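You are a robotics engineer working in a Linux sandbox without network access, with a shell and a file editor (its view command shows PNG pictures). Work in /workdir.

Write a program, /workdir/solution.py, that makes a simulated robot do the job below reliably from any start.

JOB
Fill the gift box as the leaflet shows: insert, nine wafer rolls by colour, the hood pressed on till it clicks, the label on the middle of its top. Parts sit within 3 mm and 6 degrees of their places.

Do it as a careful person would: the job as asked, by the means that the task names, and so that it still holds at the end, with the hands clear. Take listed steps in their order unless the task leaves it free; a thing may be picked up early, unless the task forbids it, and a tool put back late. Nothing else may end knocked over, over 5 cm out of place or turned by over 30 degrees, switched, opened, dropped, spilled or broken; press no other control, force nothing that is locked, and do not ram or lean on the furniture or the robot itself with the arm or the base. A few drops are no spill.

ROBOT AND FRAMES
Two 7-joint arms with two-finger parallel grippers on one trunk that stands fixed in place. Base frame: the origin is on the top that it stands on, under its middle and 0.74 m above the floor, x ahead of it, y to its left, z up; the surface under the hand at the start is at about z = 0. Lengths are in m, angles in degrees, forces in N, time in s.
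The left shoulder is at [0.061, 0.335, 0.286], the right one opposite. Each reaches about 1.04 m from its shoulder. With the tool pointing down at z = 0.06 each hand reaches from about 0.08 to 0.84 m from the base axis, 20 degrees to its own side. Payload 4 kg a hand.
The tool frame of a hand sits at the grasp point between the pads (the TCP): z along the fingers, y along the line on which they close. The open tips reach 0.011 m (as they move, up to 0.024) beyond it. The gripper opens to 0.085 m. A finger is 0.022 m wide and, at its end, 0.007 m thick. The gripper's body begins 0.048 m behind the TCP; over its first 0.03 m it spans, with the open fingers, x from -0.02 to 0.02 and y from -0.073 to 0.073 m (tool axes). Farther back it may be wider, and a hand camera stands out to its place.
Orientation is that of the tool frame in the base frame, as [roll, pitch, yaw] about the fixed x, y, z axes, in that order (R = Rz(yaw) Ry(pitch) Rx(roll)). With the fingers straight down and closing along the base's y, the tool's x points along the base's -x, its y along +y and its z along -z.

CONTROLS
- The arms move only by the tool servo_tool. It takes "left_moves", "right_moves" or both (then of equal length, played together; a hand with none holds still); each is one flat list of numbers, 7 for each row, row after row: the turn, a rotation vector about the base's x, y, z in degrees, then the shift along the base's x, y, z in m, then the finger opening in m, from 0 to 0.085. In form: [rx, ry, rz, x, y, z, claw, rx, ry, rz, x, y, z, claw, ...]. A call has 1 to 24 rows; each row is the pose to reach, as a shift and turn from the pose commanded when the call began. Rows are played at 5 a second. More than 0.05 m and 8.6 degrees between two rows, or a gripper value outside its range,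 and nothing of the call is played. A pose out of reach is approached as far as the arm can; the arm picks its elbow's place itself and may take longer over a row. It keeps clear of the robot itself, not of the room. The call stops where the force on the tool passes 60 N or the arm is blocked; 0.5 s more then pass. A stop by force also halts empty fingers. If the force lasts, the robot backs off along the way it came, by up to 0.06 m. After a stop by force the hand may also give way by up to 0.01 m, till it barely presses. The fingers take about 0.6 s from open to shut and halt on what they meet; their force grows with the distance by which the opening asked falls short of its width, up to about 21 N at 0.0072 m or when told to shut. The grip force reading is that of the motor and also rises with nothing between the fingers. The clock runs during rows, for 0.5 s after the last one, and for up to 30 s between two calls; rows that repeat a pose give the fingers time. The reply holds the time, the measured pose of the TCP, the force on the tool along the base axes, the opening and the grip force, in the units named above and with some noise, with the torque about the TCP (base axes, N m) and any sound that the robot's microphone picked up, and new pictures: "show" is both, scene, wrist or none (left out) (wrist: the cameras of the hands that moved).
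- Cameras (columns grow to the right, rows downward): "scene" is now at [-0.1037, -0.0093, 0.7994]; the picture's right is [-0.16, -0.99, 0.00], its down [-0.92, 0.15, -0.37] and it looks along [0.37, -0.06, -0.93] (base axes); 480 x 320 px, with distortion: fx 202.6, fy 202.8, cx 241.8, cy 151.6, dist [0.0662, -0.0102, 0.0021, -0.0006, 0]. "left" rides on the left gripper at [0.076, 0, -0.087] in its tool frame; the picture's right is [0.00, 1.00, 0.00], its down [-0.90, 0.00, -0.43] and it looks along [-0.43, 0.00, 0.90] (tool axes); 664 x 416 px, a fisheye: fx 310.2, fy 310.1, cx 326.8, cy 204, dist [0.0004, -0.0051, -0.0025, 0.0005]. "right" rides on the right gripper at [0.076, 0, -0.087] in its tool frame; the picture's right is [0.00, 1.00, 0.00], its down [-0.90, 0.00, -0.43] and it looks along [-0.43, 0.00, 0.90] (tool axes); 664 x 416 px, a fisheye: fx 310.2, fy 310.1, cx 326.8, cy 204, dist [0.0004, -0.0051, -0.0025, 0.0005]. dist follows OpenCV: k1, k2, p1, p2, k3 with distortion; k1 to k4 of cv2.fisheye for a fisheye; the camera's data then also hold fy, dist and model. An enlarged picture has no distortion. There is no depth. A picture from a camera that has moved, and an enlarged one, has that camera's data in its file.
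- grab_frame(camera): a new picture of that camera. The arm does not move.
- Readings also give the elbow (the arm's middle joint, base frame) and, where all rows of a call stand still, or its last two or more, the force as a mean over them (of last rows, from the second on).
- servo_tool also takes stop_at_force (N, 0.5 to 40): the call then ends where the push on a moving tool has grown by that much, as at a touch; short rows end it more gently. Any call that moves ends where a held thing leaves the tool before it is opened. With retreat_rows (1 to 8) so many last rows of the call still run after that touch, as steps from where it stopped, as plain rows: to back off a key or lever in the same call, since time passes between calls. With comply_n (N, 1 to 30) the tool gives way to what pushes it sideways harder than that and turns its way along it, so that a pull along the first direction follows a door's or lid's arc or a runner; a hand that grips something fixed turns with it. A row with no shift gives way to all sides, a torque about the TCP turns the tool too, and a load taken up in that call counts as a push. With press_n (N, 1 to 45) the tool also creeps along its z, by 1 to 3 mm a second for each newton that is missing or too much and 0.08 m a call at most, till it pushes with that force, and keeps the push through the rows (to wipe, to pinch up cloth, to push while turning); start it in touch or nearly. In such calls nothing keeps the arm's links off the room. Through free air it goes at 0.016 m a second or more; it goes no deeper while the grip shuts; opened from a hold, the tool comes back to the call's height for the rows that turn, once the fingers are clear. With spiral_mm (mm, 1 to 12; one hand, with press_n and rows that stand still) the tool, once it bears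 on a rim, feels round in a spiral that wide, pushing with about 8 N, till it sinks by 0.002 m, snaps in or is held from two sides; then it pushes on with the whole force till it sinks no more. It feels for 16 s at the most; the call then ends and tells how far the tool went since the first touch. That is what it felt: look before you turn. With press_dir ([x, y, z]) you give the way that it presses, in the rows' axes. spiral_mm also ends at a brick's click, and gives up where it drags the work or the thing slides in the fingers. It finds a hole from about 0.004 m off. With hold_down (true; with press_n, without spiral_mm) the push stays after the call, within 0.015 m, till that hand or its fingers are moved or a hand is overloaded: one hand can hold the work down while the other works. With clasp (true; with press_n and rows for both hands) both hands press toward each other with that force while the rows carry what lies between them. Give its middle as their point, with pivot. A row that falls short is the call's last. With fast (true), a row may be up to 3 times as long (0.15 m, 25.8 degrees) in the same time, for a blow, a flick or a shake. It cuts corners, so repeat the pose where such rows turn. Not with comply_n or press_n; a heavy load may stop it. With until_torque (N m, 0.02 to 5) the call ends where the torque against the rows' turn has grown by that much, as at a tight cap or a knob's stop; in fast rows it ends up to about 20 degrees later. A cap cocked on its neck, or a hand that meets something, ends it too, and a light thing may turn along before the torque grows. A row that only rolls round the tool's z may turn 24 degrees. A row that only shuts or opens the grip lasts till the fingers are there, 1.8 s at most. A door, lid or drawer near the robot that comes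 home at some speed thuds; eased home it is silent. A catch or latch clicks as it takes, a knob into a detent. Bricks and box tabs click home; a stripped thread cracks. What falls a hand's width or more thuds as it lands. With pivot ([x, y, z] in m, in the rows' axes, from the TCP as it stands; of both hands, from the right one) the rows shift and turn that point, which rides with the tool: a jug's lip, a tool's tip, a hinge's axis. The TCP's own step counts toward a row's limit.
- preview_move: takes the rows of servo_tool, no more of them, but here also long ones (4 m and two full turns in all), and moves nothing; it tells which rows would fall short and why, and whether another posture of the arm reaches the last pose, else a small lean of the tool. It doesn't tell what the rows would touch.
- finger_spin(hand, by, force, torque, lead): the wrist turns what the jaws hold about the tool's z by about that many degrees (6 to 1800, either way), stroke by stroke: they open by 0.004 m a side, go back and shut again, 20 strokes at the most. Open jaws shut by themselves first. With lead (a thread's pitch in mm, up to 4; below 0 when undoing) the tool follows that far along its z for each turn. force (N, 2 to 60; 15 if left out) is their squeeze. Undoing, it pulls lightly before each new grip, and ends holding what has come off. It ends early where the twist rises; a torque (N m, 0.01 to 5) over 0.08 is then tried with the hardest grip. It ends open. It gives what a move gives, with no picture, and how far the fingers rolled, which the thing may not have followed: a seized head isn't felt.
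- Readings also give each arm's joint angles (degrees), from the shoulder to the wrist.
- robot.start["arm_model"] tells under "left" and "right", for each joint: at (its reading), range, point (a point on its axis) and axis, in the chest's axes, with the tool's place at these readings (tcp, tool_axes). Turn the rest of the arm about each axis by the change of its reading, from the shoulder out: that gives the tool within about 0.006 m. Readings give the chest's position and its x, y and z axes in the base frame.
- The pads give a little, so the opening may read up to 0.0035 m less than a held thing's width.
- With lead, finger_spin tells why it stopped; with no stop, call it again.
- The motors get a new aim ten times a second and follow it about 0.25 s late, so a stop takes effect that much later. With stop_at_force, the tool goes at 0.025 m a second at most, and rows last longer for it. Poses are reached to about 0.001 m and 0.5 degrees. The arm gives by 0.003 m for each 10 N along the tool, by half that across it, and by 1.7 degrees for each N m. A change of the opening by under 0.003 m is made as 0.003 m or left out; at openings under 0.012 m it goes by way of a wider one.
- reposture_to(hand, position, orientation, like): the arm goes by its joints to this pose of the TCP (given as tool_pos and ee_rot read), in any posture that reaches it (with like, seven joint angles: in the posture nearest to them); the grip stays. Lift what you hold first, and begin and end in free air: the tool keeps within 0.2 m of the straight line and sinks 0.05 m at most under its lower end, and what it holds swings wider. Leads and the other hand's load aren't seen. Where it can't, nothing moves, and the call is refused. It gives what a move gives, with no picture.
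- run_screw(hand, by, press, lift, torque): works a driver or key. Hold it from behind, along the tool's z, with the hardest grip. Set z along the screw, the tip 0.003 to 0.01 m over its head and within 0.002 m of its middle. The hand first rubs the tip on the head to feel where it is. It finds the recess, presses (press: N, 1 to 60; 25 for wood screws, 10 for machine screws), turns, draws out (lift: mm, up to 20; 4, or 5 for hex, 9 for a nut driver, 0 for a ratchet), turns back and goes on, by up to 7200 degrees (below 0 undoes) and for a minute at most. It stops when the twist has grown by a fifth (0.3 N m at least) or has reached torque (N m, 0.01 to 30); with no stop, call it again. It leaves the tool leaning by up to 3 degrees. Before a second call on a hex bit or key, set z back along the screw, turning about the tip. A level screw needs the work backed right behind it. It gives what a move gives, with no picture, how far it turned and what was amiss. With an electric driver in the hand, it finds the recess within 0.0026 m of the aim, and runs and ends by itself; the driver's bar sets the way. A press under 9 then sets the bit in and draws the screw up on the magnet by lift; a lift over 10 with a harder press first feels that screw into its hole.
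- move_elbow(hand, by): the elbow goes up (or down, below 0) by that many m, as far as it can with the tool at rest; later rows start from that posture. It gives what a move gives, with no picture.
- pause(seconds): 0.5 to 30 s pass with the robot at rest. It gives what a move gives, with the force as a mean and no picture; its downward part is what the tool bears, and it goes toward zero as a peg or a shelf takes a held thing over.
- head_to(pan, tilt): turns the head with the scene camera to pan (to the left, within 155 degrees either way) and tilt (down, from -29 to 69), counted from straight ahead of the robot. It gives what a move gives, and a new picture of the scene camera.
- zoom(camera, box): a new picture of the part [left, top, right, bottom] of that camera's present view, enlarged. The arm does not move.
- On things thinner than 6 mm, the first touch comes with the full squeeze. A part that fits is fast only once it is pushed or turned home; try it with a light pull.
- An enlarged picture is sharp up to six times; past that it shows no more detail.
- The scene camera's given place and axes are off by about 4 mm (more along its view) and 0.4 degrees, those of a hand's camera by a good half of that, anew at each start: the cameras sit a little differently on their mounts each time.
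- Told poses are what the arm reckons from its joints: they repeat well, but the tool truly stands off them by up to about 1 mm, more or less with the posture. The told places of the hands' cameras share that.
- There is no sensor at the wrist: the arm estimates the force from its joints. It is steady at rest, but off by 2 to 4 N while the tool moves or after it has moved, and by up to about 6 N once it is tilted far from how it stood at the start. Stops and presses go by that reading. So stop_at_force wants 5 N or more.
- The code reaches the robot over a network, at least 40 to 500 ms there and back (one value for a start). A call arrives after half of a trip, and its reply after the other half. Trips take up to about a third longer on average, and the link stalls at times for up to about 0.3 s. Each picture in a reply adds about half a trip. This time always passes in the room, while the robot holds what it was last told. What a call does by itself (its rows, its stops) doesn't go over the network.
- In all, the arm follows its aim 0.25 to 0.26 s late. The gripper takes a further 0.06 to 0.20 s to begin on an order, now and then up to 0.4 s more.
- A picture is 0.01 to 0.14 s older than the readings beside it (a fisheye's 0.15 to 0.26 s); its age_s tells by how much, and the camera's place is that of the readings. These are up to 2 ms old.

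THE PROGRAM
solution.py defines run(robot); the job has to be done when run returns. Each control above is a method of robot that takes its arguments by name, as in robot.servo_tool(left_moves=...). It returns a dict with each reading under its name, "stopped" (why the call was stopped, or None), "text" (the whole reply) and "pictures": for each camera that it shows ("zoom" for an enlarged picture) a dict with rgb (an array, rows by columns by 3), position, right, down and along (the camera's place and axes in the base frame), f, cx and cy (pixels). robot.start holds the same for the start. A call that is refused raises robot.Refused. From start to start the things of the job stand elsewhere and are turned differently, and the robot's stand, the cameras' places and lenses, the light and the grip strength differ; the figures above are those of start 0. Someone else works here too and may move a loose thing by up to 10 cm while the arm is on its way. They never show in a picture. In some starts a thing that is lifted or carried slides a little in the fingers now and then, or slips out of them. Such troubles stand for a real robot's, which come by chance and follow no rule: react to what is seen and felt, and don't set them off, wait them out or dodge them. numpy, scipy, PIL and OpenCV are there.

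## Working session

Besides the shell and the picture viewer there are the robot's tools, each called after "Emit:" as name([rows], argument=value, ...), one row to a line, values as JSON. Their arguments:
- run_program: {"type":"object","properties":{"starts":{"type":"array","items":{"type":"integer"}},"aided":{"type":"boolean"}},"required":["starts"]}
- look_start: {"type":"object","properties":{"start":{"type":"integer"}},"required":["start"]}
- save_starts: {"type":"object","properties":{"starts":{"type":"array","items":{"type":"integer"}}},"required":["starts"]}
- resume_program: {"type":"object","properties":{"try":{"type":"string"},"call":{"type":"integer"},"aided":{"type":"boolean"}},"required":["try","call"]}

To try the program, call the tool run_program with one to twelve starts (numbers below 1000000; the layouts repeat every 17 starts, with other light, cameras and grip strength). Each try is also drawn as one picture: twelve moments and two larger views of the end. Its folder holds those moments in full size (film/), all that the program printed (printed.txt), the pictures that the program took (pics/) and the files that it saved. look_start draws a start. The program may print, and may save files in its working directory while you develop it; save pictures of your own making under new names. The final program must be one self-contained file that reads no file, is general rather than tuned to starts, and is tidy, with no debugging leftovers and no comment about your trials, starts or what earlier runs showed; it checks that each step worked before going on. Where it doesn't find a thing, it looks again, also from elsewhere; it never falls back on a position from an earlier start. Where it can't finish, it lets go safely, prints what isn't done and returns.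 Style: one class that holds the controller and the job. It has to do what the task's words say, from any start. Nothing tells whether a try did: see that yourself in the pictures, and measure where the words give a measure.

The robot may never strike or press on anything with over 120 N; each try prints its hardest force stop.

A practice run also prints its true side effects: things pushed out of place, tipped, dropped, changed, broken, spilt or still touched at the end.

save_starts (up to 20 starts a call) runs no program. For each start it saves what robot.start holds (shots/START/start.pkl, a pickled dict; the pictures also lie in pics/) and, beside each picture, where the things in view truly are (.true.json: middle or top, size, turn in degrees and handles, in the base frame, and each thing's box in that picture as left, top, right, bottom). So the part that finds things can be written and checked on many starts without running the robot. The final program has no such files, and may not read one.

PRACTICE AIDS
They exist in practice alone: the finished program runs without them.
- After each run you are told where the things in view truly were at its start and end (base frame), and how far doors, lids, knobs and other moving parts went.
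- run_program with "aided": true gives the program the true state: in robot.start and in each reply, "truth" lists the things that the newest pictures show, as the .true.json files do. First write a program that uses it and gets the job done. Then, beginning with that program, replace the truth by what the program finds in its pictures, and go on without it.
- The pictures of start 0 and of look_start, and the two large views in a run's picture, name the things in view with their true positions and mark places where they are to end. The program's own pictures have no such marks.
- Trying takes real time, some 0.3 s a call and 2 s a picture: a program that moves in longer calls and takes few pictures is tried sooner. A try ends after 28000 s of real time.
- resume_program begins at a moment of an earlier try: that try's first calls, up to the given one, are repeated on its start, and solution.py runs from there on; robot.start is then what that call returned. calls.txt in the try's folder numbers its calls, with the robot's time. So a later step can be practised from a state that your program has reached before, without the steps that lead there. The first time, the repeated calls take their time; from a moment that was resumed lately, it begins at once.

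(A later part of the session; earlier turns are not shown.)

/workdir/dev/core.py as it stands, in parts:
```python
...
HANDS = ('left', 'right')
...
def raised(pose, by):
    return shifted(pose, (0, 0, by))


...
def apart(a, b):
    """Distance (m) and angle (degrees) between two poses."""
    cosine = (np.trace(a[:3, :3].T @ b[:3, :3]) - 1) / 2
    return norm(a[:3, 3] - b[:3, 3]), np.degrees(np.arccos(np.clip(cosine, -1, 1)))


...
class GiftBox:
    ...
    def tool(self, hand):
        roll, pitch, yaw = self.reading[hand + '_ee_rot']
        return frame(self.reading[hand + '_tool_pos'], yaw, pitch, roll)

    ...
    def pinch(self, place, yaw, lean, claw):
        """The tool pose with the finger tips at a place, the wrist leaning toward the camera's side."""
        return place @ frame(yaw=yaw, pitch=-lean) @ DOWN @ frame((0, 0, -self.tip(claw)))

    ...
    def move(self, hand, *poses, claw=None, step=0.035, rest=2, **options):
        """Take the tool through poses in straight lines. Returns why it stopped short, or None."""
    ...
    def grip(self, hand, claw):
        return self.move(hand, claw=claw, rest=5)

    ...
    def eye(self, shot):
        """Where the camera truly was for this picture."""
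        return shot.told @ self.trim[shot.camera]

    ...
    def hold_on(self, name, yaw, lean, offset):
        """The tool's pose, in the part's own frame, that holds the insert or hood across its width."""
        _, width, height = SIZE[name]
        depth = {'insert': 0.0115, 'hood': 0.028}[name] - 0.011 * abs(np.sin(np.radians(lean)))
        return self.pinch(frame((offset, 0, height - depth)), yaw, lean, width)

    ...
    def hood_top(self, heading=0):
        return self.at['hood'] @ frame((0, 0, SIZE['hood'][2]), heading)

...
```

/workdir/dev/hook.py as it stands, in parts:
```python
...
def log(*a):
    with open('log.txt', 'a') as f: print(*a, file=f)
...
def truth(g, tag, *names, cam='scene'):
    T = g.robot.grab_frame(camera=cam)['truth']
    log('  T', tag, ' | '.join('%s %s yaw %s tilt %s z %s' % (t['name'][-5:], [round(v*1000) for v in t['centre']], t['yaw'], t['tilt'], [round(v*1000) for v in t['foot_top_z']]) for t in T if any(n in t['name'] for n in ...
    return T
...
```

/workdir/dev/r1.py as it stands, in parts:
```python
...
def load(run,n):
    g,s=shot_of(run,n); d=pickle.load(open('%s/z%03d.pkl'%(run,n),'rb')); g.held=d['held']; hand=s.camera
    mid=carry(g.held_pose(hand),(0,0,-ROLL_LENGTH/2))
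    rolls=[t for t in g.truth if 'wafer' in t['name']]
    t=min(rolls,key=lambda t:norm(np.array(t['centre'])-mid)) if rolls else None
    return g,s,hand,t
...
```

```bash
cd /workdir && ls runs/050_start1097 | grep -v '^[zf][0-9]' | head -30; sed -n 294,302p runs/050_start1097/calls.txt | cut -c1-200; cat dev/build.py; grep -n 'HEARD' runs/050_start1097/log.txt runs/048_start1044/log.txt | cut -c1-200; grep '  T ' runs/050_start1097/log.txt | head -5 | cut -c1-250
```

```text
calls.txt
end.pkl
film
film.png
log.txt
pics
printed.txt
s003_survey.pkl
s037_place_insert.pkl
s059_place_rolls.pkl
s062_place_roll.pkl
s084_place_roll.pkl
s106_place_roll.pkl
s128_place_roll.pkl
s150_place_rolls.pkl
s154_place_roll.pkl
s176_place_roll.pkl
s198_place_rolls.pkl
s202_place_roll.pkl
s224_place_roll.pkl
s246_place_roll.pkl
s268_place_hood.pkl
s289_press_hood.pkl
s298_place_label.pkl
s374_press_label.pkl
solution.py
294 522.1 s zoom
295 524.4 s servo_tool
296 527.1 s servo_tool
297 529.5 s servo_tool
298 530.7 s servo_tool
299 531.6 s servo_tool
300 533.2 s servo_tool
301 541.4 s reposture_to
302 542.6 s servo_tool
import sys, os
s=''.join(open('dev/parts/%s.py'%n).read() for n in ('a_head','b_motion','c_vision','d_job'))
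open('dev/core.py','w').write(s)
if len(sys.argv)>1:
    s+=open('dev/hook.py').read()
    if os.environ.get('SKIP'): s=s.replace('SKIP = False','SKIP = True')
    if sys.argv[1]=='exp': s=s.replace('EXP = None','EXP = %r'%open(sys.argv[2]).read())
    if len(sys.argv)>3: s=s.replace('RESUME = None','RESUME = %r'%((sys.argv[2],open(sys.argv[3]).read() if sys.argv[3].endswith('.py') else sys.argv[3]),))
open('solution.py','w').write(s); compile(s,'solution.py','exec')
runs/050_start1097/log.txt:576:  HEARD servo_tool ['heard'] ['heard: snap']
runs/048_start1044/log.txt:679:  HEARD servo_tool ['heard'] ['heard: snap']
  T  label [432, 125, 63] yaw -160.0 tilt 22 z [54, 72] |  hood [314, -86, 54] yaw -28.0 tilt 0 z [11, 97]
  T  label [311, -91, 111] yaw 152.0 tilt 21 z [102, 120] |  hood [314, -86, 54] yaw -28.0 tilt 0 z [11, 97]
  T  label [312, -91, 107] yaw 152.0 tilt 21 z [98, 116] |  hood [314, -86, 54] yaw -28.0 tilt 0 z [11, 97]
  T  label [312, -90, 106] yaw 152.0 tilt 27 z [97, 116] |  hood [314, -86, 54] yaw -28.0 tilt 0 z [11, 97]
  T  label [314, -86, 98] yaw 152.0 tilt 3 z [97, 99] |  hood [314, -86, 54] yaw -28.0 tilt 0 z [11, 97]
```

```bash
cd /workdir && cat > dev/e15.py <<'EOF'
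g.aim={h:g.tool(h)[:3,3] for h in HANDS}
hand='left'
def TT(tag):
    T=g.robot.grab_frame(camera=hand)['truth']
    for t in T:
        if 'hood' in t['name'] or 'base' in t['name'] or 'insert' in t['name']: log('  T',tag,t)
TT('before')
spot=raised(g.tool(hand),-0.0032)
for force, step in ((18, 0.0015), (28, 0.0016), (38, 0.002), (40, 0.004)):
    g.move(hand, raised(spot, -0.0009 * force), step=step, stop_at_force=force)
    g.move(hand, raised(spot, 0.004), step=0.005)
    truth(g, force, 'hood', 'base', cam=hand)
TT('after')
EOF
python dev/build.py dev /workdir/runs/050_start1097/s298_place_label.pkl dev/e15.py
```

```text
(no output)
```

Emit:
resume_program(try="050_start1097", call=298, aided=true)

```text
start 1097: the program ran to its end; ended at 547 s after 14 calls; force stops 0; side effects: none; picture: runs/079_start1097/film.png
truly, at the start (base frame, m): gift box base middle [0.311, -0.084, 0.01], turned -28.0 degrees; holed insert middle [0.245, 0.183, 0.015], turned 78.0 degrees; pink wafer roll middle [0.265, -0.268, 0.048], turned -90.0 degrees; pink wafer roll middle [0.265, -0.32, 0.048], turned -90.0 degrees; pink wafer roll middle [0.265, -0.372, 0.048], turned -90.0 degrees; pink wafer roll middle [0.315, -0.268, 0.048], turned -90.0 degrees; chocolate wafer roll middle [0.315, -0.32, 0.048], turned -90.0 degrees; chocolate wafer roll middle [0.315, -0.372, 0.048], turned -90.0 degrees; green wafer roll middle [0.365, -0.268, 0.048], turned -90.0 degrees; green wafer roll middle [0.365, -0.32, 0.048], turned -90.0 degrees; green wafer roll middle [0.365, -0.372, 0.048], turned -90.0 degrees; gift label middle [0.448, 0.015, 0.046], turned -99.0 degrees; clear hood middle [0.35, 0.142, 0.043], turned -99.0 degrees; label block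 middle [0.474, 0.011, 0.023], turned -99.0 degrees; leaflet middle [0.644, -0.021, 0.133], turned -90.0 degrees; roll rack middle [0.315, -0.32, 0.015], turned -90.0 degrees
truly, at the end (base frame, m): gift box base middle [0.315, -0.088, 0.01], turned -28.0 degrees; holed insert middle [0.315, -0.087, 0.019], turned -28.0 degrees; pink wafer roll middle [0.307, -0.069, 0.047], turned -58.0 degrees; pink wafer roll middle [0.335, -0.084, 0.047], turned -44.0 degrees; pink wafer roll middle [0.253, -0.068, 0.047], turned 167.0 degrees; pink wafer roll middle [0.366, -0.129, 0.047], turned -72.0 degrees; chocolate wafer roll middle [0.337, -0.114, 0.047], turned -58.0 degrees; chocolate wafer roll middle [0.282, -0.084, 0.047], turned -43.0 degrees; green wafer roll middle [0.363, -0.1, 0.047], turned -59.0 degrees; green wafer roll middle [0.279, -0.054, 0.047], turned -43.0 degrees; green wafer roll middle [0.309, -0.099, 0.047], turned -45.0 degrees; gift label middle [0.448, 0.015, 0.046], turned -99.0 degrees; clear hood middle [0.315, -0.087, 0.054], turned -28.0 degrees; label block middle [0.474, 0.011, 0.023], turned -99.0 degrees; roll rack middle [0.315, -0.32, 0.015], turned -90.0 degrees; leaflet middle [0.644, -0.021, 0.133], turned -90.0 degrees
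```

```bash
cd /workdir && cut -c1-420 runs/079_start1097/log.txt
```

```text
  T before {'name': 'gift box base', 'centre': [0.314, -0.086, 0.01], 'size': [0.173, 0.06, 0.02], 'yaw': -28.0, 'tilt': 0, 'foot_top_z': [0.0, 0.02]}
  T before {'name': 'holed insert', 'centre': [0.314, -0.086, 0.019], 'size': [0.16, 0.047, 0.03], 'yaw': -29.0, 'tilt': 0, 'foot_top_z': [0.004, 0.034]}
  T before {'name': 'clear hood', 'centre': [0.314, -0.086, 0.054], 'size': [0.173, 0.06, 0.086], 'yaw': -28.0, 'tilt': 0, 'foot_top_z': [0.011, 0.097]}
  #300 533s ser l [314.2, -85.9, 121.0] [179.7, -0.2, 151.4] F [-1.0, 1.2, 2.6] g 0.0 23.6 {'stop_at_force': 18} STOP stopped in row 10 (left hand): the force on the tool changed by as much as was asked; the commanded pose now lies on the row's line, as far along as the tool got ["stopped in row 10 (left hand): the force on the tool changed by as much as was asked; the commanded pose now lies on the row's line, as fa
       err [0.4 -0.3 16.8|0.0 0.0 0.0]
  #301 534s ser l [313.9, -86.0, 124.0] [179.7, -0.2, 151.4] F [-1.1, 0.3, 0.1] g 0.0 25.9   
       err [0.1 -0.4 -0.4|0.0 0.0 0.0]
  T 18  base [314, -87, 10] yaw -28.0 tilt 0 z [0, 20] |  hood [314, -86, 54] yaw -28.0 tilt 0 z [11, 97]
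  #303 538s ser l [314.1, -86.3, 121.1] [179.8, 0.1, 151.3] F [-1.3, 0.7, 2.0] g 0.0 23.7 {'stop_at_force': 28} STOP stopped in row 14 (left hand): the force on the tool changed by as much as was asked; the commanded pose now lies on the row's line, as far along as the tool got ["stopped in row 14 (left hand): the force on the tool changed by as much as was asked; the commanded pose now lies on the row's line, as far
       err [0.3 -0.7 25.9|-0.2 -0.2 -0.1]
  #304 539s ser l [313.5, -85.0, 122.8] [179.5, -0.4, 151.7] F [-0.8, -0.1, 0.3] g 0.0 25.5   
       err [-0.3 0.6 -1.6|0.3 0.1 0.3]
  T 28  base [314, -87, 10] yaw -28.0 tilt 0 z [0, 20] |  hood [314, -86, 54] yaw -28.0 tilt 0 z [11, 97]
  #306 542s ser l [313.8, -85.8, 121.0] [179.9, -0.2, 151.6] F [-1.9, 0.9, 3.4] g 0.0 23.9 {'stop_at_force': 38} STOP stopped in row 13 (left hand): the force on the tool changed by as much as was asked; the commanded pose now lies on the row's line, as far along as the tool got ["stopped in row 13 (left hand): the force on the tool changed by as much as was asked; the commanded pose now lies on the row's line, as fa
       err [-0.0 -0.2 34.8|-0.2 0.1 0.2]
  #307 544s ser l [313.2, -85.2, 123.4] [179.5, -0.4, 151.1] F [0.1, -0.5, 0.1] g 0.0 25.6   
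       err [-0.6 0.4 -1.0|0.3 0.1 -0.3]
  T 38  base [315, -87, 10] yaw -28.0 tilt 0 z [0, 20] |  hood [314, -87, 54] yaw -28.0 tilt 0 z [11, 97]
  #309 546s ser l [314.1, -86.0, 120.8] [179.7, 0.0, 151.4] F [-0.8, -0.2, 3.6] g 0.0 23.9 {'stop_at_force': 40} STOP stopped in row 8 (left hand): the force on the tool changed by as much as was asked; the commanded pose now lies on the row's line, as far along as the tool got ["stopped in row 8 (left hand): the force on the tool changed by as much as was asked; the commanded pose now lies on the row's line, as far 
       err [0.3 -0.4 36.4|-0.1 -0.2 0.0]
  #310 547s ser l [313.3, -85.1, 123.5] [179.9, -0.4, 151.4] F [0.4, -1.1, -0.2] g 0.0 25.4   
       err [-0.5 0.5 -0.9|-0.1 0.3 0.0]
  T 40  base [315, -88, 10] yaw -28.0 tilt 0 z [0, 20] |  hood [315, -87, 54] yaw -28.0 tilt 0 z [11, 97]
  T after {'name': 'gift box base', 'centre': [0.315, -0.088, 0.01], 'size': [0.173, 0.06, 0.02], 'yaw': -28.0, 'tilt': 0, 'foot_top_z': [0.0, 0.02]}
  T after {'name': 'holed insert', 'centre': [0.315, -0.087, 0.019], 'size': [0.16, 0.047, 0.03], 'yaw': -28.0, 'tilt': 0, 'foot_top_z': [0.004, 0.034]}
  T after {'name': 'clear hood', 'centre': [0.315, -0.087, 0.054], 'size': [0.173, 0.06, 0.086], 'yaw': -28.0, 'tilt': 0, 'foot_top_z': [0.011, 0.097]}
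```

```bash
cd /workdir && sed -i 's/str(rep\[.stopped.\])) if rep\[.stopped.\] else .., extra or ..)/str(rep["stopped"])[:60]) if rep["stopped"] else "", [e for e in extra if not e.startswith("stopped")] or "")/' dev/hook.py && grep -n "STOP" dev/hook.py | cut -c1-300 && cat > dev/e15.py <<'EOF'
g.aim={h:g.tool(h)[:3,3] for h in HANDS}
hand='left'
truth(g, 'before', 'hood', 'base', 'insert', cam=hand)
hold=g.hold_on('hood',0,0,0)
if apart(g.at['hood']@hold, g.tool(hand))[1]>90: hold=g.hold_on('hood',180,0,0)
P0=g.at['hood']@hold
g.move(hand, raised(P0,0.06), step=0.02)
g.grip(hand,0.074)
g.move(hand, raised(P0,0.001), step=0.005, stop_at_force=10)
g.grip(hand,0.057)
for up in (0.002,0.004,0.01):
    g.move(hand, raised(P0,up+0.001), step=0.002)
    truth(g, up, 'hood', 'base', 'insert', cam=hand)
g.move(hand, raised(P0,0.0015), step=0.002, stop_at_force=7)
g.grip(hand,0.074)
truth(g, 'set', 'hood', 'base', 'insert', cam=hand)
g.move(hand, raised(P0,0.06), step=0.02)
g.grip(hand,0)
spot=g.hood_top()@g.pinch(np.eye(4),0,0,0)
if apart(spot, g.tool(hand))[1]>90: spot=g.hood_top()@g.pinch(np.eye(4),180,0,0)
g.move(hand, raised(spot,0.006), step=0.005)
for force, step in ((18, 0.0015), (28, 0.0016), (38, 0.002)):
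    g.move(hand, raised(spot, -0.0009 * force), step=step, stop_at_force=force)
    g.move(hand, raised(spot, 0.004), step=0.005)
    truth(g, force, 'hood', 'base', cam=hand)
EOF
python dev/build.py dev /workdir/runs/050_start1097/s298_place_label.pkl dev/e15.py
```

```text
29:                    [int(v) for v in rep[h+'_joint angles']] if k[0] in 'rm' else {a: b for a, b in kw.items() if 'moves' not in a} or '', ('STOP '+str(rep["stopped"])[:60]) if rep["stopped"] else "", [e for e in extra if not e.startswith("stopped")] or "")
```

Emit:
resume_program(try="050_start1097", call=298, aided=true)

```text
start 1097: the program ran to its end; ended at 567 s after 26 calls; force stops 0; side effects: none; picture: runs/080_start1097/film.png
truly, at the start (base frame, m): gift box base middle [0.311, -0.084, 0.01], turned -28.0 degrees; holed insert middle [0.245, 0.183, 0.015], turned 78.0 degrees; pink wafer roll middle [0.265, -0.268, 0.048], turned -90.0 degrees; pink wafer roll middle [0.265, -0.32, 0.048], turned -90.0 degrees; pink wafer roll middle [0.265, -0.372, 0.048], turned -90.0 degrees; pink wafer roll middle [0.315, -0.268, 0.048], turned -90.0 degrees; chocolate wafer roll middle [0.315, -0.32, 0.048], turned -90.0 degrees; chocolate wafer roll middle [0.315, -0.372, 0.048], turned -90.0 degrees; green wafer roll middle [0.365, -0.268, 0.048], turned -90.0 degrees; green wafer roll middle [0.365, -0.32, 0.048], turned -90.0 degrees; green wafer roll middle [0.365, -0.372, 0.048], turned -90.0 degrees; gift label middle [0.448, 0.015, 0.046], turned -99.0 degrees; clear hood middle [0.35, 0.142, 0.043], turned -99.0 degrees; label block middle [0.474, 0.011, 0.023], turned -99.0 degrees; leaflet middle [0.644, -0.021, 0.133], turned -90.0 degrees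; roll rack middle [0.315, -0.32, 0.015], turned -90.0 degrees
truly, at the end (base frame, m): gift box base middle [0.315, -0.087, 0.01], turned -28.0 degrees; holed insert middle [0.314, -0.087, 0.019], turned -28.0 degrees; pink wafer roll middle [0.306, -0.068, 0.047], turned -58.0 degrees; pink wafer roll middle [0.334, -0.082, 0.047], turned -44.0 degrees; pink wafer roll middle [0.252, -0.068, 0.047], turned 167.0 degrees; pink wafer roll middle [0.365, -0.128, 0.047], turned -72.0 degrees; chocolate wafer roll middle [0.337, -0.113, 0.047], turned -58.0 degrees; chocolate wafer roll middle [0.281, -0.083, 0.047], turned -43.0 degrees; green wafer roll middle [0.363, -0.099, 0.047], turned -58.0 degrees; green wafer roll middle [0.279, -0.053, 0.047], turned -43.0 degrees; green wafer roll middle [0.308, -0.098, 0.047], turned -44.0 degrees; gift label middle [0.448, 0.015, 0.046], turned -99.0 degrees; clear hood middle [0.314, -0.086, 0.054], turned -28.0 degrees; label block middle [0.474, 0.011, 0.023], turned -99.0 degrees; roll rack middle [0.315, -0.32, 0.015], turned -90.0 degrees; leaflet middle [0.644, -0.021, 0.133], turned -90.0 degrees
```

```bash
cd /workdir && grep -v '^       err' runs/080_start1097/log.txt | cut -c1-220
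```

```text
  T before  base [314, -86, 10] yaw -28.0 tilt 0 z [0, 20] | nsert [314, -86, 19] yaw -29.0 tilt 0 z [4, 34] |  hood [314, -86, 54] yaw -28.0 tilt 0 z [11, 97]
  #300 532s ser l [314.6, -86.3, 147.4] [-179.9, 0.0, 151.9] F [-0.3, 0.7, -0.5] g 0.0 25.9   
  #301 534s ser l [314.6, -86.3, 147.4] [-179.9, 0.0, 151.9] F [-0.2, 0.6, -0.3] g 74.4 0.0   
  #302 538s ser l [314.6, -86.6, 88.2] [-179.9, 0.0, 151.4] F [0.8, -0.4, 1.3] g 74.4 0.0 {'stop_at_force': 10}  
  #303 540s ser l [314.6, -86.7, 88.3] [-179.9, 0.0, 151.4] F [0.5, -0.5, 1.8] g 60.1 18.8   
  #304 541s ser l [314.6, -86.4, 89.7] [-179.9, 0.0, 151.4] F [-0.2, -0.6, -0.7] g 60.1 18.6   
  T 0.002  base [314, -86, 12] yaw -28.0 tilt 0 z [2, 22] | nsert [314, -86, 21] yaw -29.0 tilt 0 z [6, 36] |  hood [314, -86, 56] yaw -28.0 tilt 0 z [13, 99]
  #306 542s ser l [314.6, -86.5, 91.3] [-179.9, 0.0, 151.4] F [-0.3, -1.0, -2.2] g 60.1 18.6   
  T 0.004  base [314, -86, 13] yaw -28.0 tilt 0 z [3, 23] | nsert [314, -86, 22] yaw -29.0 tilt 0 z [7, 37] |  hood [314, -86, 57] yaw -28.0 tilt 0 z [14, 100]
  #308 544s ser l [314.0, -86.8, 97.8] [-179.9, 0.0, 151.4] F [0.3, 0.0, -2.3] g 60.1 18.4   
  T 0.01  base [314, -86, 20] yaw -28.0 tilt 0 z [10, 30] | nsert [313, -86, 29] yaw -29.0 tilt 0 z [14, 44] |  hood [314, -86, 64] yaw -28.0 tilt 0 z [21, 107]
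  #310 546s ser l [314.3, -86.6, 88.7] [179.7, -0.2, 151.9] F [1.1, -0.3, 0.4] g 60.1 18.6 {'stop_at_force': 7}  
  #311 548s ser l [314.2, -86.5, 88.6] [179.7, -0.2, 151.9] F [1.0, -0.1, 1.8] g 73.9 0.0   
  T set  base [314, -86, 10] yaw -28.0 tilt 0 z [0, 20] | nsert [314, -86, 19] yaw -28.0 tilt 0 z [4, 34] |  hood [314, -86, 54] yaw -28.0 tilt 0 z [11, 97]
  #313 550s ser l [314.6, -86.9, 146.8] [179.9, 0.2, 151.4] F [-0.5, 0.3, -0.2] g 73.9 0.1   
  #314 552s ser l [314.5, -86.8, 146.5] [179.9, 0.2, 151.4] F [-0.3, 0.3, 0.1] g 0.0 27.6   
  #315 554s ser l [314.7, -86.5, 126.3] [179.9, 0.2, 151.4] F [-0.5, 0.1, 1.3] g 0.0 27.2   
  #316 557s ser l [314.5, -87.0, 121.0] [-179.9, -0.2, 151.3] F [-1.1, 0.8, 2.8] g 0.0 24.5 {'stop_at_force': 18} STOP stopped in row 12 (left hand): the force on the tool changed 
  #317 558s ser l [313.9, -85.5, 123.4] [179.9, 0.3, 151.8] F [-0.3, -0.5, -1.1] g 0.0 27.3   
  T 18  base [314, -86, 10] yaw -28.0 tilt 0 z [0, 20] |  hood [314, -86, 54] yaw -28.0 tilt 0 z [11, 97]
  #319 561s ser l [314.2, -86.4, 120.8] [-180.0, 0.0, 151.8] F [-1.2, 0.7, 2.5] g 0.0 23.9 {'stop_at_force': 28} STOP stopped in row 13 (left hand): the force on the tool changed 
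  #320 562s ser l [313.8, -85.8, 123.7] [-180.0, 0.0, 151.3] F [-0.3, -0.2, -1.0] g 0.0 27.2   
  T 28  base [314, -87, 10] yaw -28.0 tilt 0 z [0, 20] |  hood [314, -86, 54] yaw -28.0 tilt 0 z [11, 97]
  #322 566s ser l [314.4, -86.6, 121.0] [-179.8, 0.1, 151.4] F [-0.1, 0.2, 3.3] g 0.0 24.2 {'stop_at_force': 38} STOP stopped in row 13 (left hand): the force on the tool changed 
  #323 567s ser l [313.6, -85.8, 122.9] [179.8, -0.2, 151.4] F [0.5, -0.1, -0.7] g 0.0 27.1   
  T 38  base [315, -87, 10] yaw -28.0 tilt 0 z [0, 20] |  hood [314, -86, 54] yaw -28.0 tilt 0 z [11, 97]
```

```bash
cd /workdir && cat > /tmp/h1.py <<'EOF'
import glob,pickle,re,os,numpy as np
for r in sorted(glob.glob('runs/0[45][0-9]_start*')):
    s=glob.glob(r+'/s*_press_hood.pkl')
    if not s or not os.path.exists(r+'/end.pkl'): continue
    n=int(os.path.basename(sorted(s)[0])[1:4])
    zs=[f for f in sorted(glob.glob(r+'/z*.pkl')) if int(os.path.basename(f)[1:4])>n]
    if not zs: continue
    T={t['name']:t for t in pickle.load(open(zs[0],'rb'))['truth']} if 0 else None
    import sys; sys.path.insert(0,'dev')
    T={t['name']:t for t in pickle.load(open(zs[0],'rb'))['truth']}
    E={t['name']:t for t in pickle.load(open(r+'/end.pkl','rb'))}
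    def rel(T,n):
        b=T['gift box base']; a=np.radians(b['yaw']); d=np.subtract(T[n]['centre'],b['centre'])*1000
        return '%5.1f %5.1f z%d y%d t%d'%(d[0]*np.cos(a)+d[1]*np.sin(a), -d[0]*np.sin(a)+d[1]*np.cos(a), round(T[n]['centre'][2]*1000), (T[n]['yaw']-b['yaw']+90)%180-90, T[n]['tilt'])
    try: print(r[5:].ljust(15),'hood',rel(T,'clear hood'),'| ins',rel(T,'holed insert'),'|| end hood',rel(E,'clear hood'),'| ins',rel(E,'holed insert'))
    except KeyError as e: print(r,e)
EOF
python /tmp/h1.py
```

```text
042_start29     hood   0.0   0.0 z54 y0 t0 | ins  -0.2  -1.0 z19 y0 t0 || end hood   0.0   0.0 z53 y0 t0 | ins  -0.2  -1.0 z19 y0 t0
042_start30     hood   0.0  -0.0 z54 y0 t0 | ins  -0.1  -1.4 z19 y0 t0 || end hood   0.0  -0.0 z53 y0 t0 | ins  -0.1  -1.4 z19 y0 t0
042_start31     hood   0.0   0.0 z54 y0 t0 | ins   0.0   0.0 z19 y0 t0 || end hood   0.0   0.0 z53 y0 t0 | ins   0.0   0.0 z19 y0 t0
042_start32     hood   0.0  -0.0 z54 y0 t0 | ins  -0.4  -1.4 z19 y0 t0 || end hood   0.0  -0.0 z53 y0 t0 | ins  -0.4  -1.4 z19 y0 t0
042_start33     hood  -0.0   0.0 z54 y0 t0 | ins   0.1   1.0 z19 y0 t0 || end hood  -0.0   0.0 z53 y0 t0 | ins   0.1   1.0 z19 y0 t0
042_start34     hood  -0.5  -0.9 z54 y0 t0 | ins   0.0  -0.0 z19 y0 t0 || end hood   0.0  -0.0 z53 y0 t0 | ins   0.0  -0.0 z19 y0 t0
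042_start35     hood  -0.6  -0.8 z54 y1 t0 | ins   0.0   0.0 z19 y0 t0 || end hood   0.0   0.0 z53 y0 t0 | ins   0.7   0.8 z19 y-1 t0
042_start37     hood  -0.0   0.0 z54 y0 t0 | ins  -0.0   1.0 z19 y0 t0 || end hood  -0.0   0.0 z53 y0 t0 | ins   1.0   0.0 z19 y0 t0
042_start38     hood   0.0  -0.0 z54 y0 t0 | ins   0.0  -0.0 z19 y0 t0 || end hood   0.0  -0.0 z53 y0 t0 | ins   0.0  -0.0 z19 y0 t0
042_start39     hood   1.0  -0.1 z54 y0 t0 | ins  -0.0   0.0 z19 y0 t0 || end hood  -0.0   0.0 z53 y0 t0 | ins  -0.0   0.0 z19 y0 t0
042_start40     hood   0.0   0.0 z54 y0 t0 | ins   1.0  -0.3 z19 y0 t0 || end hood   0.0   0.0 z53 y0 t0 | ins   1.0  -0.3 z19 y0 t0
048_start1008   hood  -0.0   0.0 z54 y0 t0 | ins   1.0  -0.1 z19 y0 t0 || end hood  -0.0   0.0 z53 y0 t0 | ins  -0.0   0.0 z19 y0 t0
048_start1015   hood   0.0   0.0 z54 y0 t0 | ins   0.2   1.0 z19 y0 t0 || end hood   0.0   0.0 z53 y0 t0 | ins   0.2   1.0 z19 y0 t0
048_start1026   hood   0.0   0.0 z54 y0 t0 | ins   0.3   1.0 z19 y-1 t0 || end hood   0.0   0.0 z53 y0 t0 | ins   0.0   0.0 z19 y0 t0
048_start1031   hood   0.0  -0.0 z54 y0 t0 | ins   0.0  -0.0 z19 y0 t0 || end hood   0.0  -0.0 z53 y0 t0 | ins  -0.8   0.5 z19 y0 t0
048_start1032   hood   0.0   0.0 z54 y0 t0 | ins   0.0   0.0 z19 y0 t0 || end hood   0.0   0.0 z53 y0 t0 | ins   0.0   0.0 z19 y0 t0
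048_start1044   hood  -0.0   0.0 z54 y-1 t0 | ins  -0.0   0.0 z19 y-1 t0 || end hood   0.9   0.4 z54 y-1 t0 | ins  -0.0   0.0 z19 y-1 t0
048_start1063   hood   0.0   0.0 z54 y0 t0 | ins   0.0   0.0 z19 y0 t0 || end hood   0.0   0.0 z53 y0 t0 | ins  -0.5   0.9 z19 y0 t0
048_start1075   hood   0.0  -0.0 z54 y0 t0 | ins  -0.9  -0.4 z19 y0 t0 || end hood   0.0  -0.0 z53 y0 t0 | ins  -0.9  -0.4 z19 y0 t0
048_start1082   hood   0.0  -0.0 z54 y0 t0 | ins   0.0  -0.0 z19 y1 t0 || end hood   0.0  -0.0 z53 y0 t0 | ins   0.0  -0.0 z19 y1 t0
048_start1094   hood   5.1  -0.3 z58 y0 t3 | ins   0.0   0.0 z19 y0 t0 || end hood   0.0   0.0 z53 y0 t0 | ins   0.0   0.0 z19 y0 t0
048_start1097   hood   0.5  -0.9 z54 y0 t0 | ins   1.4  -0.4 z19 y0 t0 || end hood   0.0   0.0 z53 y0 t0 | ins   0.9   0.5 z19 y0 t0
048_start36     hood   0.0   0.0 z54 y0 t0 | ins  -0.7   0.7 z19 y1 t0 || end hood   0.0   0.0 z53 y0 t0 | ins   0.0   0.0 z19 y0 t0
050_start1008   hood  -0.0   0.0 z54 y1 t0 | ins   0.1   1.0 z19 y1 t0 || end hood  -0.0   0.0 z53 y0 t0 | ins   1.1   0.9 z19 y0 t0
050_start1032   hood   0.0   0.0 z54 y0 t0 | ins   0.0   0.0 z19 y0 t0 || end hood   0.0   0.0 z53 y0 t0 | ins   0.0   0.0 z19 y0 t0
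050_start1044   hood  -0.0   0.0 z54 y0 t0 | ins   0.9   0.4 z19 y0 t0 || end hood  -0.0   0.0 z53 y0 t0 | ins  -0.4   0.9 z19 y0 t0
050_start1094   hood   0.0   0.0 z54 y0 t0 | ins   0.0   0.0 z19 y0 t0 || end hood   0.0   0.0 z53 y0 t0 | ins  -1.0   0.3 z19 y0 t0
050_start1097   hood   0.0   0.0 z54 y0 t0 | ins   0.0   0.0 z19 y-1 t0 || end hood  -1.4   0.4 z54 y0 t0 | ins  -0.9  -0.5 z19 y-1 t0
050_start37     hood  -0.0   0.0 z54 y0 t0 | ins  -0.0   1.0 z19 y-1 t0 || end hood   0.0   0.0 z53 y0 t0 | ins   0.2   1.0 z19 y0 t0
050_start41     hood  -0.0   0.0 z54 y0 t0 | ins  -0.9  -0.4 z19 y0 t0 || end hood  -0.0   0.0 z53 y0 t0 | ins  -0.4   0.9 z19 y0 t0
050_start42     hood   1.0  -0.3 z54 y0 t0 | ins   0.3   1.0 z19 y0 t0 || end hood   0.0   0.0 z53 y0 t0 | ins   0.0   0.0 z19 y0 t0
050_start44     hood  -0.0   1.0 z54 y0 t0 | ins   0.0  -0.0 z19 y0 t0 || end hood   0.0  -0.0 z53 y0 t0 | ins   0.0  -0.0 z19 y0 t0
050_start45     hood   0.8  -0.5 z54 y1 t0 | ins  -0.5  -0.8 z19 y0 t0 || end hood   0.0  -0.0 z53 y0 t0 | ins  -1.4  -0.3 z19 y-1 t0
050_start46     hood   0.0   0.0 z54 y0 t0 | ins  -0.2  -1.0 z19 y0 t0 || end hood   0.0   0.0 z53 y0 t0 | ins  -0.2  -1.0 z19 y0 t0
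050_start47     hood   0.0  -0.0 z54 y0 t0 | ins  -0.7  -0.7 z19 y0 t0 || end hood   0.0  -0.0 z53 y0 t0 | ins  -0.7   0.7 z19 y0 t0
051_start37     hood  -0.0   0.0 z54 y0 t0 | ins  -0.0   0.0 z19 y0 t0 || end hood  -0.0   0.0 z53 y0 t0 | ins  -0.0   1.0 z19 y0 t0
051_start48     hood   0.0   0.0 z54 y0 t0 | ins   0.0   0.0 z19 y-1 t0 || end hood   0.0   0.0 z53 y-1 t0 | ins  -1.0  -0.2 z19 y-1 t0
051_start49     hood   0.0  -0.0 z54 y0 t0 | ins   0.0  -0.0 z19 y0 t0 || end hood   0.0  -0.0 z53 y0 t0 | ins   1.4  -0.4 z19 y1 t0
051_start50     hood  -0.0   0.0 z54 y0 t0 | ins  -0.1  -1.0 z19 y0 t0 || end hood  -0.0   0.0 z53 y0 t0 | ins   0.9  -1.1 z19 y0 t0
051_start51     hood   0.0  -0.0 z54 y0 t0 | ins   0.4   0.9 z19 y0 t0 || end hood   0.0  -0.0 z53 y0 t0 | ins  -0.5   1.3 z19 y0 t0
051_start52     hood   0.0   0.0 z54 y0 t0 | ins   0.6   0.8 z19 y0 t0 || end hood   0.0   0.0 z53 y0 t0 | ins   0.6   0.8 z19 y0 t0
051_start53     hood   0.0   0.0 z54 y0 t0 | ins   0.7   0.7 z19 y-1 t0 || end hood   0.0   0.0 z53 y0 t0 | ins   0.0   0.0 z19 y-1 t0
051_start54     hood  -0.0   0.0 z54 y0 t0 | ins  -0.0   0.0 z19 y0 t0 || end hood  -0.0   0.0 z53 y0 t0 | ins   1.0   0.0 z19 y0 t0
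051_start55     hood   0.0  -0.0 z54 y-1 t0 | ins   0.0  -0.0 z19 y0 t0 || end hood   0.0  -0.0 z53 y-1 t0 | ins   0.0  -0.0 z19 y0 t0
051_start56     hood  -0.0   0.0 z54 y0 t0 | ins   0.1   1.0 z19 y0 t0 || end hood  -0.0   0.0 z53 y0 t0 | ins   1.1   0.9 z19 y0 t0
051_start57     hood   0.3   1.0 z54 y0 t0 | ins  -1.0   0.3 z19 y1 t0 || end hood   0.0   0.0 z53 y0 t0 | ins  -1.2  -0.7 z19 y1 t0
051_start58     hood   0.9   0.4 z54 y0 t0 | ins  -0.0   0.0 z19 y0 t0 || end hood  -0.0   0.0 z53 y0 t0 | ins  -0.4   0.9 z19 y0 t0
052_start54     hood   1.0   0.0 z54 y0 t0 | ins  -0.0   1.0 z19 y0 t0 || end hood  -0.0   0.0 z53 y0 t0 | ins  -1.0   1.0 z19 y0 t0
052_start59     hood   0.0   0.0 z54 y0 t0 | ins   0.3   1.0 z19 y0 t0 || end hood   0.0   0.0 z53 y0 t0 | ins   0.0   0.0 z19 y1 t0
052_start61     hood   0.0  -0.0 z54 y0 t0 | ins   0.0  -1.0 z19 y0 t0 || end hood   0.0  -0.0 z53 y0 t0 | ins  -1.0  -0.0 z19 y0 t0
052_start62     hood   0.0  -0.0 z54 y0 t0 | ins   0.0  -0.0 z19 y0 t0 || end hood   0.0  -0.0 z53 y0 t0 | ins   0.0  -0.0 z19 y0 t0
052_start63     hood   0.0   0.0 z54 y0 t0 | ins   0.0   0.0 z19 y0 t0 || end hood   0.0   0.0 z53 y0 t0 | ins   1.0  -0.2 z19 y0 t0
052_start64     hood   0.0  -0.0 z54 y1 t0 | ins  -0.7   0.7 z19 y0 t0 || end hood   0.0  -0.0 z53 y1 t0 | ins   0.0  -0.0 z19 y0 t0
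052_start65     hood   0.0   0.0 z54 y0 t0 | ins  -0.2   1.0 z19 y0 t0 || end hood   0.0   0.0 z53 y0 t0 | ins  -1.0  -0.1 z19 y0 t0
052_start66     hood   0.0  -0.0 z54 y0 t0 | ins   0.0  -0.0 z19 y1 t0 || end hood   0.0  -0.0 z53 y0 t0 | ins   0.0  -0.0 z19 y1 t0
052_start67     hood  -0.0   0.0 z54 y0 t0 | ins  -0.0   0.0 z19 y0 t0 || end hood  -0.0   0.0 z53 y0 t0 | ins   1.1   0.9 z19 y0 t0
052_start68     hood   0.0  -0.0 z54 y0 t0 | ins  -0.4  -0.9 z19 y0 t0 || end hood   0.0  -0.0 z53 y0 t0 | ins  -1.3  -0.5 z19 y0 t0
052_start69     hood   0.0   0.0 z54 y0 t0 | ins   0.0   0.0 z19 y0 t0 || end hood   0.0   0.0 z53 y0 t0 | ins  -0.7  -0.8 z19 y0 t0
052_start70     hood   0.0   0.0 z54 y0 t0 | ins  -0.7   0.7 z19 y-1 t0 || end hood   0.0   0.0 z53 y0 t0 | ins   0.0   0.0 z19 y0 t0
054_start2003   hood  -1.0  -0.2 z54 y0 t0 | ins  -1.0  -0.2 z19 y-1 t0 || end hood   0.0   0.0 z53 y0 t0 | ins  -1.0  -0.2 z19 y0 t0
054_start2005   hood  -0.0   0.0 z54 y1 t0 | ins  -0.0   0.0 z19 y0 t0 || end hood  -0.0   0.0 z53 y0 t0 | ins  -0.0   0.0 z19 y-1 t0
```

```bash
cd /workdir && cat > dev/e15.py <<'EOF'
g.aim={h:g.tool(h)[:3,3] for h in HANDS}
hand='left'; g.claw[hand]=0; g.clicked=False
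spot=raised(g.tool(hand),-0.0006)
for force in range(13,26):
    g.move(hand, raised(spot, -0.0009 * force), step=0.0015, stop_at_force=force)
    g.move(hand, raised(spot, 0.004), step=0.005)
    if g.clicked: break
truth(g, force, 'hood', 'base', cam=hand)
EOF
python dev/build.py dev /workdir/runs/050_start1097/s298_place_label.pkl dev/e15.py
```

```text
(no output)
```

Emit:
resume_program(try="050_start1097", call=296, aided=true)

```text
start 1097: the program ran to its end; ended at 557 s after 17 calls; force stops 0; side effects: none; picture: runs/081_start1097/film.png
truly, at the start (base frame, m): gift box base middle [0.311, -0.084, 0.01], turned -28.0 degrees; holed insert middle [0.245, 0.183, 0.015], turned 78.0 degrees; pink wafer roll middle [0.265, -0.268, 0.048], turned -90.0 degrees; pink wafer roll middle [0.265, -0.32, 0.048], turned -90.0 degrees; pink wafer roll middle [0.265, -0.372, 0.048], turned -90.0 degrees; pink wafer roll middle [0.315, -0.268, 0.048], turned -90.0 degrees; chocolate wafer roll middle [0.315, -0.32, 0.048], turned -90.0 degrees; chocolate wafer roll middle [0.315, -0.372, 0.048], turned -90.0 degrees; green wafer roll middle [0.365, -0.268, 0.048], turned -90.0 degrees; green wafer roll middle [0.365, -0.32, 0.048], turned -90.0 degrees; green wafer roll middle [0.365, -0.372, 0.048], turned -90.0 degrees; gift label middle [0.448, 0.015, 0.046], turned -99.0 degrees; clear hood middle [0.35, 0.142, 0.043], turned -99.0 degrees; label block middle [0.474, 0.011, 0.023], turned -99.0 degrees; leaflet middle [0.644, -0.021, 0.133], turned -90.0 degrees; roll rack middle [0.315, -0.32, 0.015], turned -90.0 degrees
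truly, at the end (base frame, m): gift box base middle [0.315, -0.088, 0.01], turned -28.0 degrees; holed insert middle [0.315, -0.088, 0.019], turned -29.0 degrees; pink wafer roll middle [0.307, -0.069, 0.047], turned -58.0 degrees; pink wafer roll middle [0.335, -0.084, 0.047], turned -44.0 degrees; pink wafer roll middle [0.253, -0.069, 0.047], turned 166.0 degrees; pink wafer roll middle [0.366, -0.129, 0.047], turned -72.0 degrees; chocolate wafer roll middle [0.337, -0.115, 0.047], turned -58.0 degrees; chocolate wafer roll middle [0.282, -0.084, 0.047], turned -43.0 degrees; green wafer roll middle [0.363, -0.1, 0.047], turned -59.0 degrees; green wafer roll middle [0.28, -0.054, 0.047], turned -43.0 degrees; green wafer roll middle [0.309, -0.099, 0.047], turned -45.0 degrees; gift label middle [0.448, 0.015, 0.046], turned -99.0 degrees; clear hood middle [0.315, -0.088, 0.053], turned -28.0 degrees; label block middle [0.474, 0.011, 0.023], turned -99.0 degrees; roll rack middle [0.315, -0.32, 0.015], turned -90.0 degrees; leaflet middle [0.644, -0.021, 0.133], turned -90.0 degrees
```

```bash
cd /workdir && grep -v '^       err' runs/081_start1097/log.txt | cut -c1-150; cat > dev/e15.py <<'EOF'
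g.aim={h:g.tool(h)[:3,3] for h in HANDS}
hand='left'; g.claw[hand]=0; g.clicked=False
spot=raised(g.tool(hand),-0.0006)
for force in range(14,40,2):
    g.move(hand, rest=6, press_n=force, press_dir=[0,0,-1])
    if g.clicked: break
g.move(hand, raised(g.tool(hand), 0.03), step=0.005)
truth(g, force, 'hood', 'base', cam=hand)
EOF
python dev/build.py dev /workdir/runs/050_start1097/s298_place_label.pkl dev/e15.py
```

```text
  #299 529s ser l [314.1, -86.6, 121.2] [-179.8, 0.3, 151.4] F [-0.1, 0.3, 1.0] g 0.0 24.3 {'stop_at_force': 13} STOP stopped in row 7 (left hand): th
  #300 530s ser l [314.2, -85.9, 123.7] [179.9, 0.1, 151.4] F [-0.3, -0.2, 0.0] g 0.0 25.8   
  #301 533s ser l [314.5, -87.1, 120.8] [-180.0, 0.3, 151.4] F [-1.0, -0.2, 2.7] g 0.0 23.6 {'stop_at_force': 14} STOP stopped in row 9 (left hand): t
  #302 534s ser l [313.2, -85.9, 124.1] [-180.0, 0.3, 151.4] F [-0.3, -0.4, -0.8] g 0.0 25.2   
  #303 536s ser l [314.5, -87.1, 120.8] [-179.9, 0.4, 151.4] F [-0.4, 0.4, 1.8] g 0.0 23.6 {'stop_at_force': 15} STOP stopped in row 9 (left hand): th
  #304 538s ser l [312.9, -85.3, 124.0] [-179.9, 0.4, 151.4] F [1.1, -0.1, -1.3] g 0.0 25.6   
  #305 540s ser l [313.6, -86.9, 120.8] [-179.9, 0.4, 151.4] F [0.5, 0.4, 2.1] g 0.0 23.7 {'stop_at_force': 16} STOP stopped in row 9 (left hand): the
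  #306 541s ser l [313.7, -86.1, 123.9] [-179.9, 0.4, 151.4] F [-0.2, -0.9, -0.2] g 0.0 25.5   
  #307 544s ser l [314.1, -86.8, 120.7] [-179.9, 0.4, 151.4] F [-1.1, -0.1, 2.0] g 0.0 23.8 {'stop_at_force': 17} STOP stopped in row 10 (left hand): 
  #308 545s ser l [314.0, -85.7, 123.9] [-179.9, 0.4, 151.4] F [-0.4, -0.3, -0.4] g 0.0 25.1   
  #309 547s ser l [314.2, -86.5, 120.8] [-179.9, 0.4, 151.4] F [-0.3, 0.7, 2.5] g 0.0 23.3 {'stop_at_force': 18} STOP stopped in row 10 (left hand): t
  #310 549s ser l [314.4, -85.6, 124.0] [-179.9, 0.4, 151.4] F [-0.1, 0.0, -0.2] g 0.0 25.4   
  #311 551s ser l [314.2, -86.3, 121.0] [-179.7, 0.5, 151.4] F [-0.5, 0.6, 3.6] g 0.0 23.9 {'stop_at_force': 19} STOP stopped in row 11 (left hand): t
  #312 552s ser l [314.2, -86.3, 124.2] [-179.7, 0.6, 151.4] F [-0.3, 0.0, -0.7] g 0.0 25.8   
  HEARD servo_tool ['heard'] ['heard: snap']
  #313 555s ser l [313.9, -86.9, 120.0] [179.9, 0.4, 151.4] F [-0.5, 0.0, 1.1] g 0.0 24.4 {'stop_at_force': 20} STOP stopped in row 11 (left hand): th
  #314 556s ser l [313.8, -85.7, 124.3] [179.9, 0.4, 151.4] F [-0.6, 0.2, -0.1] g 0.0 25.5   
  T 20  base [315, -88, 10] yaw -28.0 tilt 0 z [0, 20] |  hood [315, -88, 53] yaw -28.0 tilt 0 z [10, 96]
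```

Emit:
resume_program(try="050_start1097", call=296, aided=true)

```text
start 1097: the program ran to its end; ended at 536 s after 6 calls; force stops 0; side effects: none; picture: runs/082_start1097/film.png
truly, at the start (base frame, m): gift box base middle [0.311, -0.084, 0.01], turned -28.0 degrees; holed insert middle [0.245, 0.183, 0.015], turned 78.0 degrees; pink wafer roll middle [0.265, -0.268, 0.048], turned -90.0 degrees; pink wafer roll middle [0.265, -0.32, 0.048], turned -90.0 degrees; pink wafer roll middle [0.265, -0.372, 0.048], turned -90.0 degrees; pink wafer roll middle [0.315, -0.268, 0.048], turned -90.0 degrees; chocolate wafer roll middle [0.315, -0.32, 0.048], turned -90.0 degrees; chocolate wafer roll middle [0.315, -0.372, 0.048], turned -90.0 degrees; green wafer roll middle [0.365, -0.268, 0.048], turned -90.0 degrees; green wafer roll middle [0.365, -0.32, 0.048], turned -90.0 degrees; green wafer roll middle [0.365, -0.372, 0.048], turned -90.0 degrees; gift label middle [0.448, 0.015, 0.046], turned -99.0 degrees; clear hood middle [0.35, 0.142, 0.043], turned -99.0 degrees; label block middle [0.474, 0.011, 0.023], turned -99.0 degrees; leaflet middle [0.644, -0.021, 0.133], turned -90.0 degrees; roll rack middle [0.315, -0.32, 0.015], turned -90.0 degrees
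truly, at the end (base frame, m): gift box base middle [0.314, -0.086, 0.01], turned -28.0 degrees; holed insert middle [0.314, -0.086, 0.019], turned -29.0 degrees; pink wafer roll middle [0.306, -0.067, 0.047], turned -58.0 degrees; pink wafer roll middle [0.333, -0.082, 0.047], turned -44.0 degrees; pink wafer roll middle [0.251, -0.067, 0.047], turned 166.0 degrees; pink wafer roll middle [0.364, -0.127, 0.047], turned -72.0 degrees; chocolate wafer roll middle [0.336, -0.112, 0.047], turned -58.0 degrees; chocolate wafer roll middle [0.28, -0.082, 0.047], turned -43.0 degrees; green wafer roll middle [0.362, -0.098, 0.047], turned -59.0 degrees; green wafer roll middle [0.278, -0.052, 0.047], turned -43.0 degrees; green wafer roll middle [0.307, -0.097, 0.047], turned -45.0 degrees; gift label middle [0.448, 0.015, 0.046], turned -99.0 degrees; clear hood middle [0.314, -0.086, 0.053], turned -28.0 degrees; label block middle [0.474, 0.011, 0.023], turned -99.0 degrees; roll rack middle [0.315, -0.32, 0.015], turned -90.0 degrees; leaflet middle [0.644, -0.021, 0.133], turned -90.0 degrees
```

```bash
cd /workdir && grep -v '^       err' runs/082_start1097/log.txt | cut -c1-330
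```

```text
  #299 529s ser l [314.4, -87.1, 120.7] [-179.8, 0.5, 151.4] F [-0.9, 1.1, 13.7] g 0.0 24.3 {'press_n': 14, 'press_dir': [0, 0, -1]}  
  #300 531s ser l [314.4, -87.5, 120.5] [-179.8, 0.6, 151.4] F [-0.6, 2.1, 15.5] g 0.0 24.1 {'press_n': 16, 'press_dir': [0, 0, -1]}  
  #301 532s ser l [314.5, -87.5, 120.4] [-179.7, 0.6, 151.4] F [-0.4, 1.1, 17.1] g 0.0 23.8 {'press_n': 18, 'press_dir': [0, 0, -1]}  
  HEARD servo_tool ['heard'] ['heard: snap']
  #302 534s ser l [314.8, -87.7, 119.3] [-179.7, 0.2, 151.4] F [-2.2, 3.5, 20.7] g 0.0 24.1 {'press_n': 20, 'press_dir': [0, 0, -1]}  ['heard: snap']
  #303 536s ser l [314.1, -86.1, 139.3] [-179.9, 0.0, 151.4] F [0.3, 0.6, -1.2] g 0.0 25.3   
  T 20  base [314, -86, 10] yaw -28.0 tilt 0 z [0, 20] |  hood [314, -86, 53] yaw -28.0 tilt 0 z [10, 96]
```

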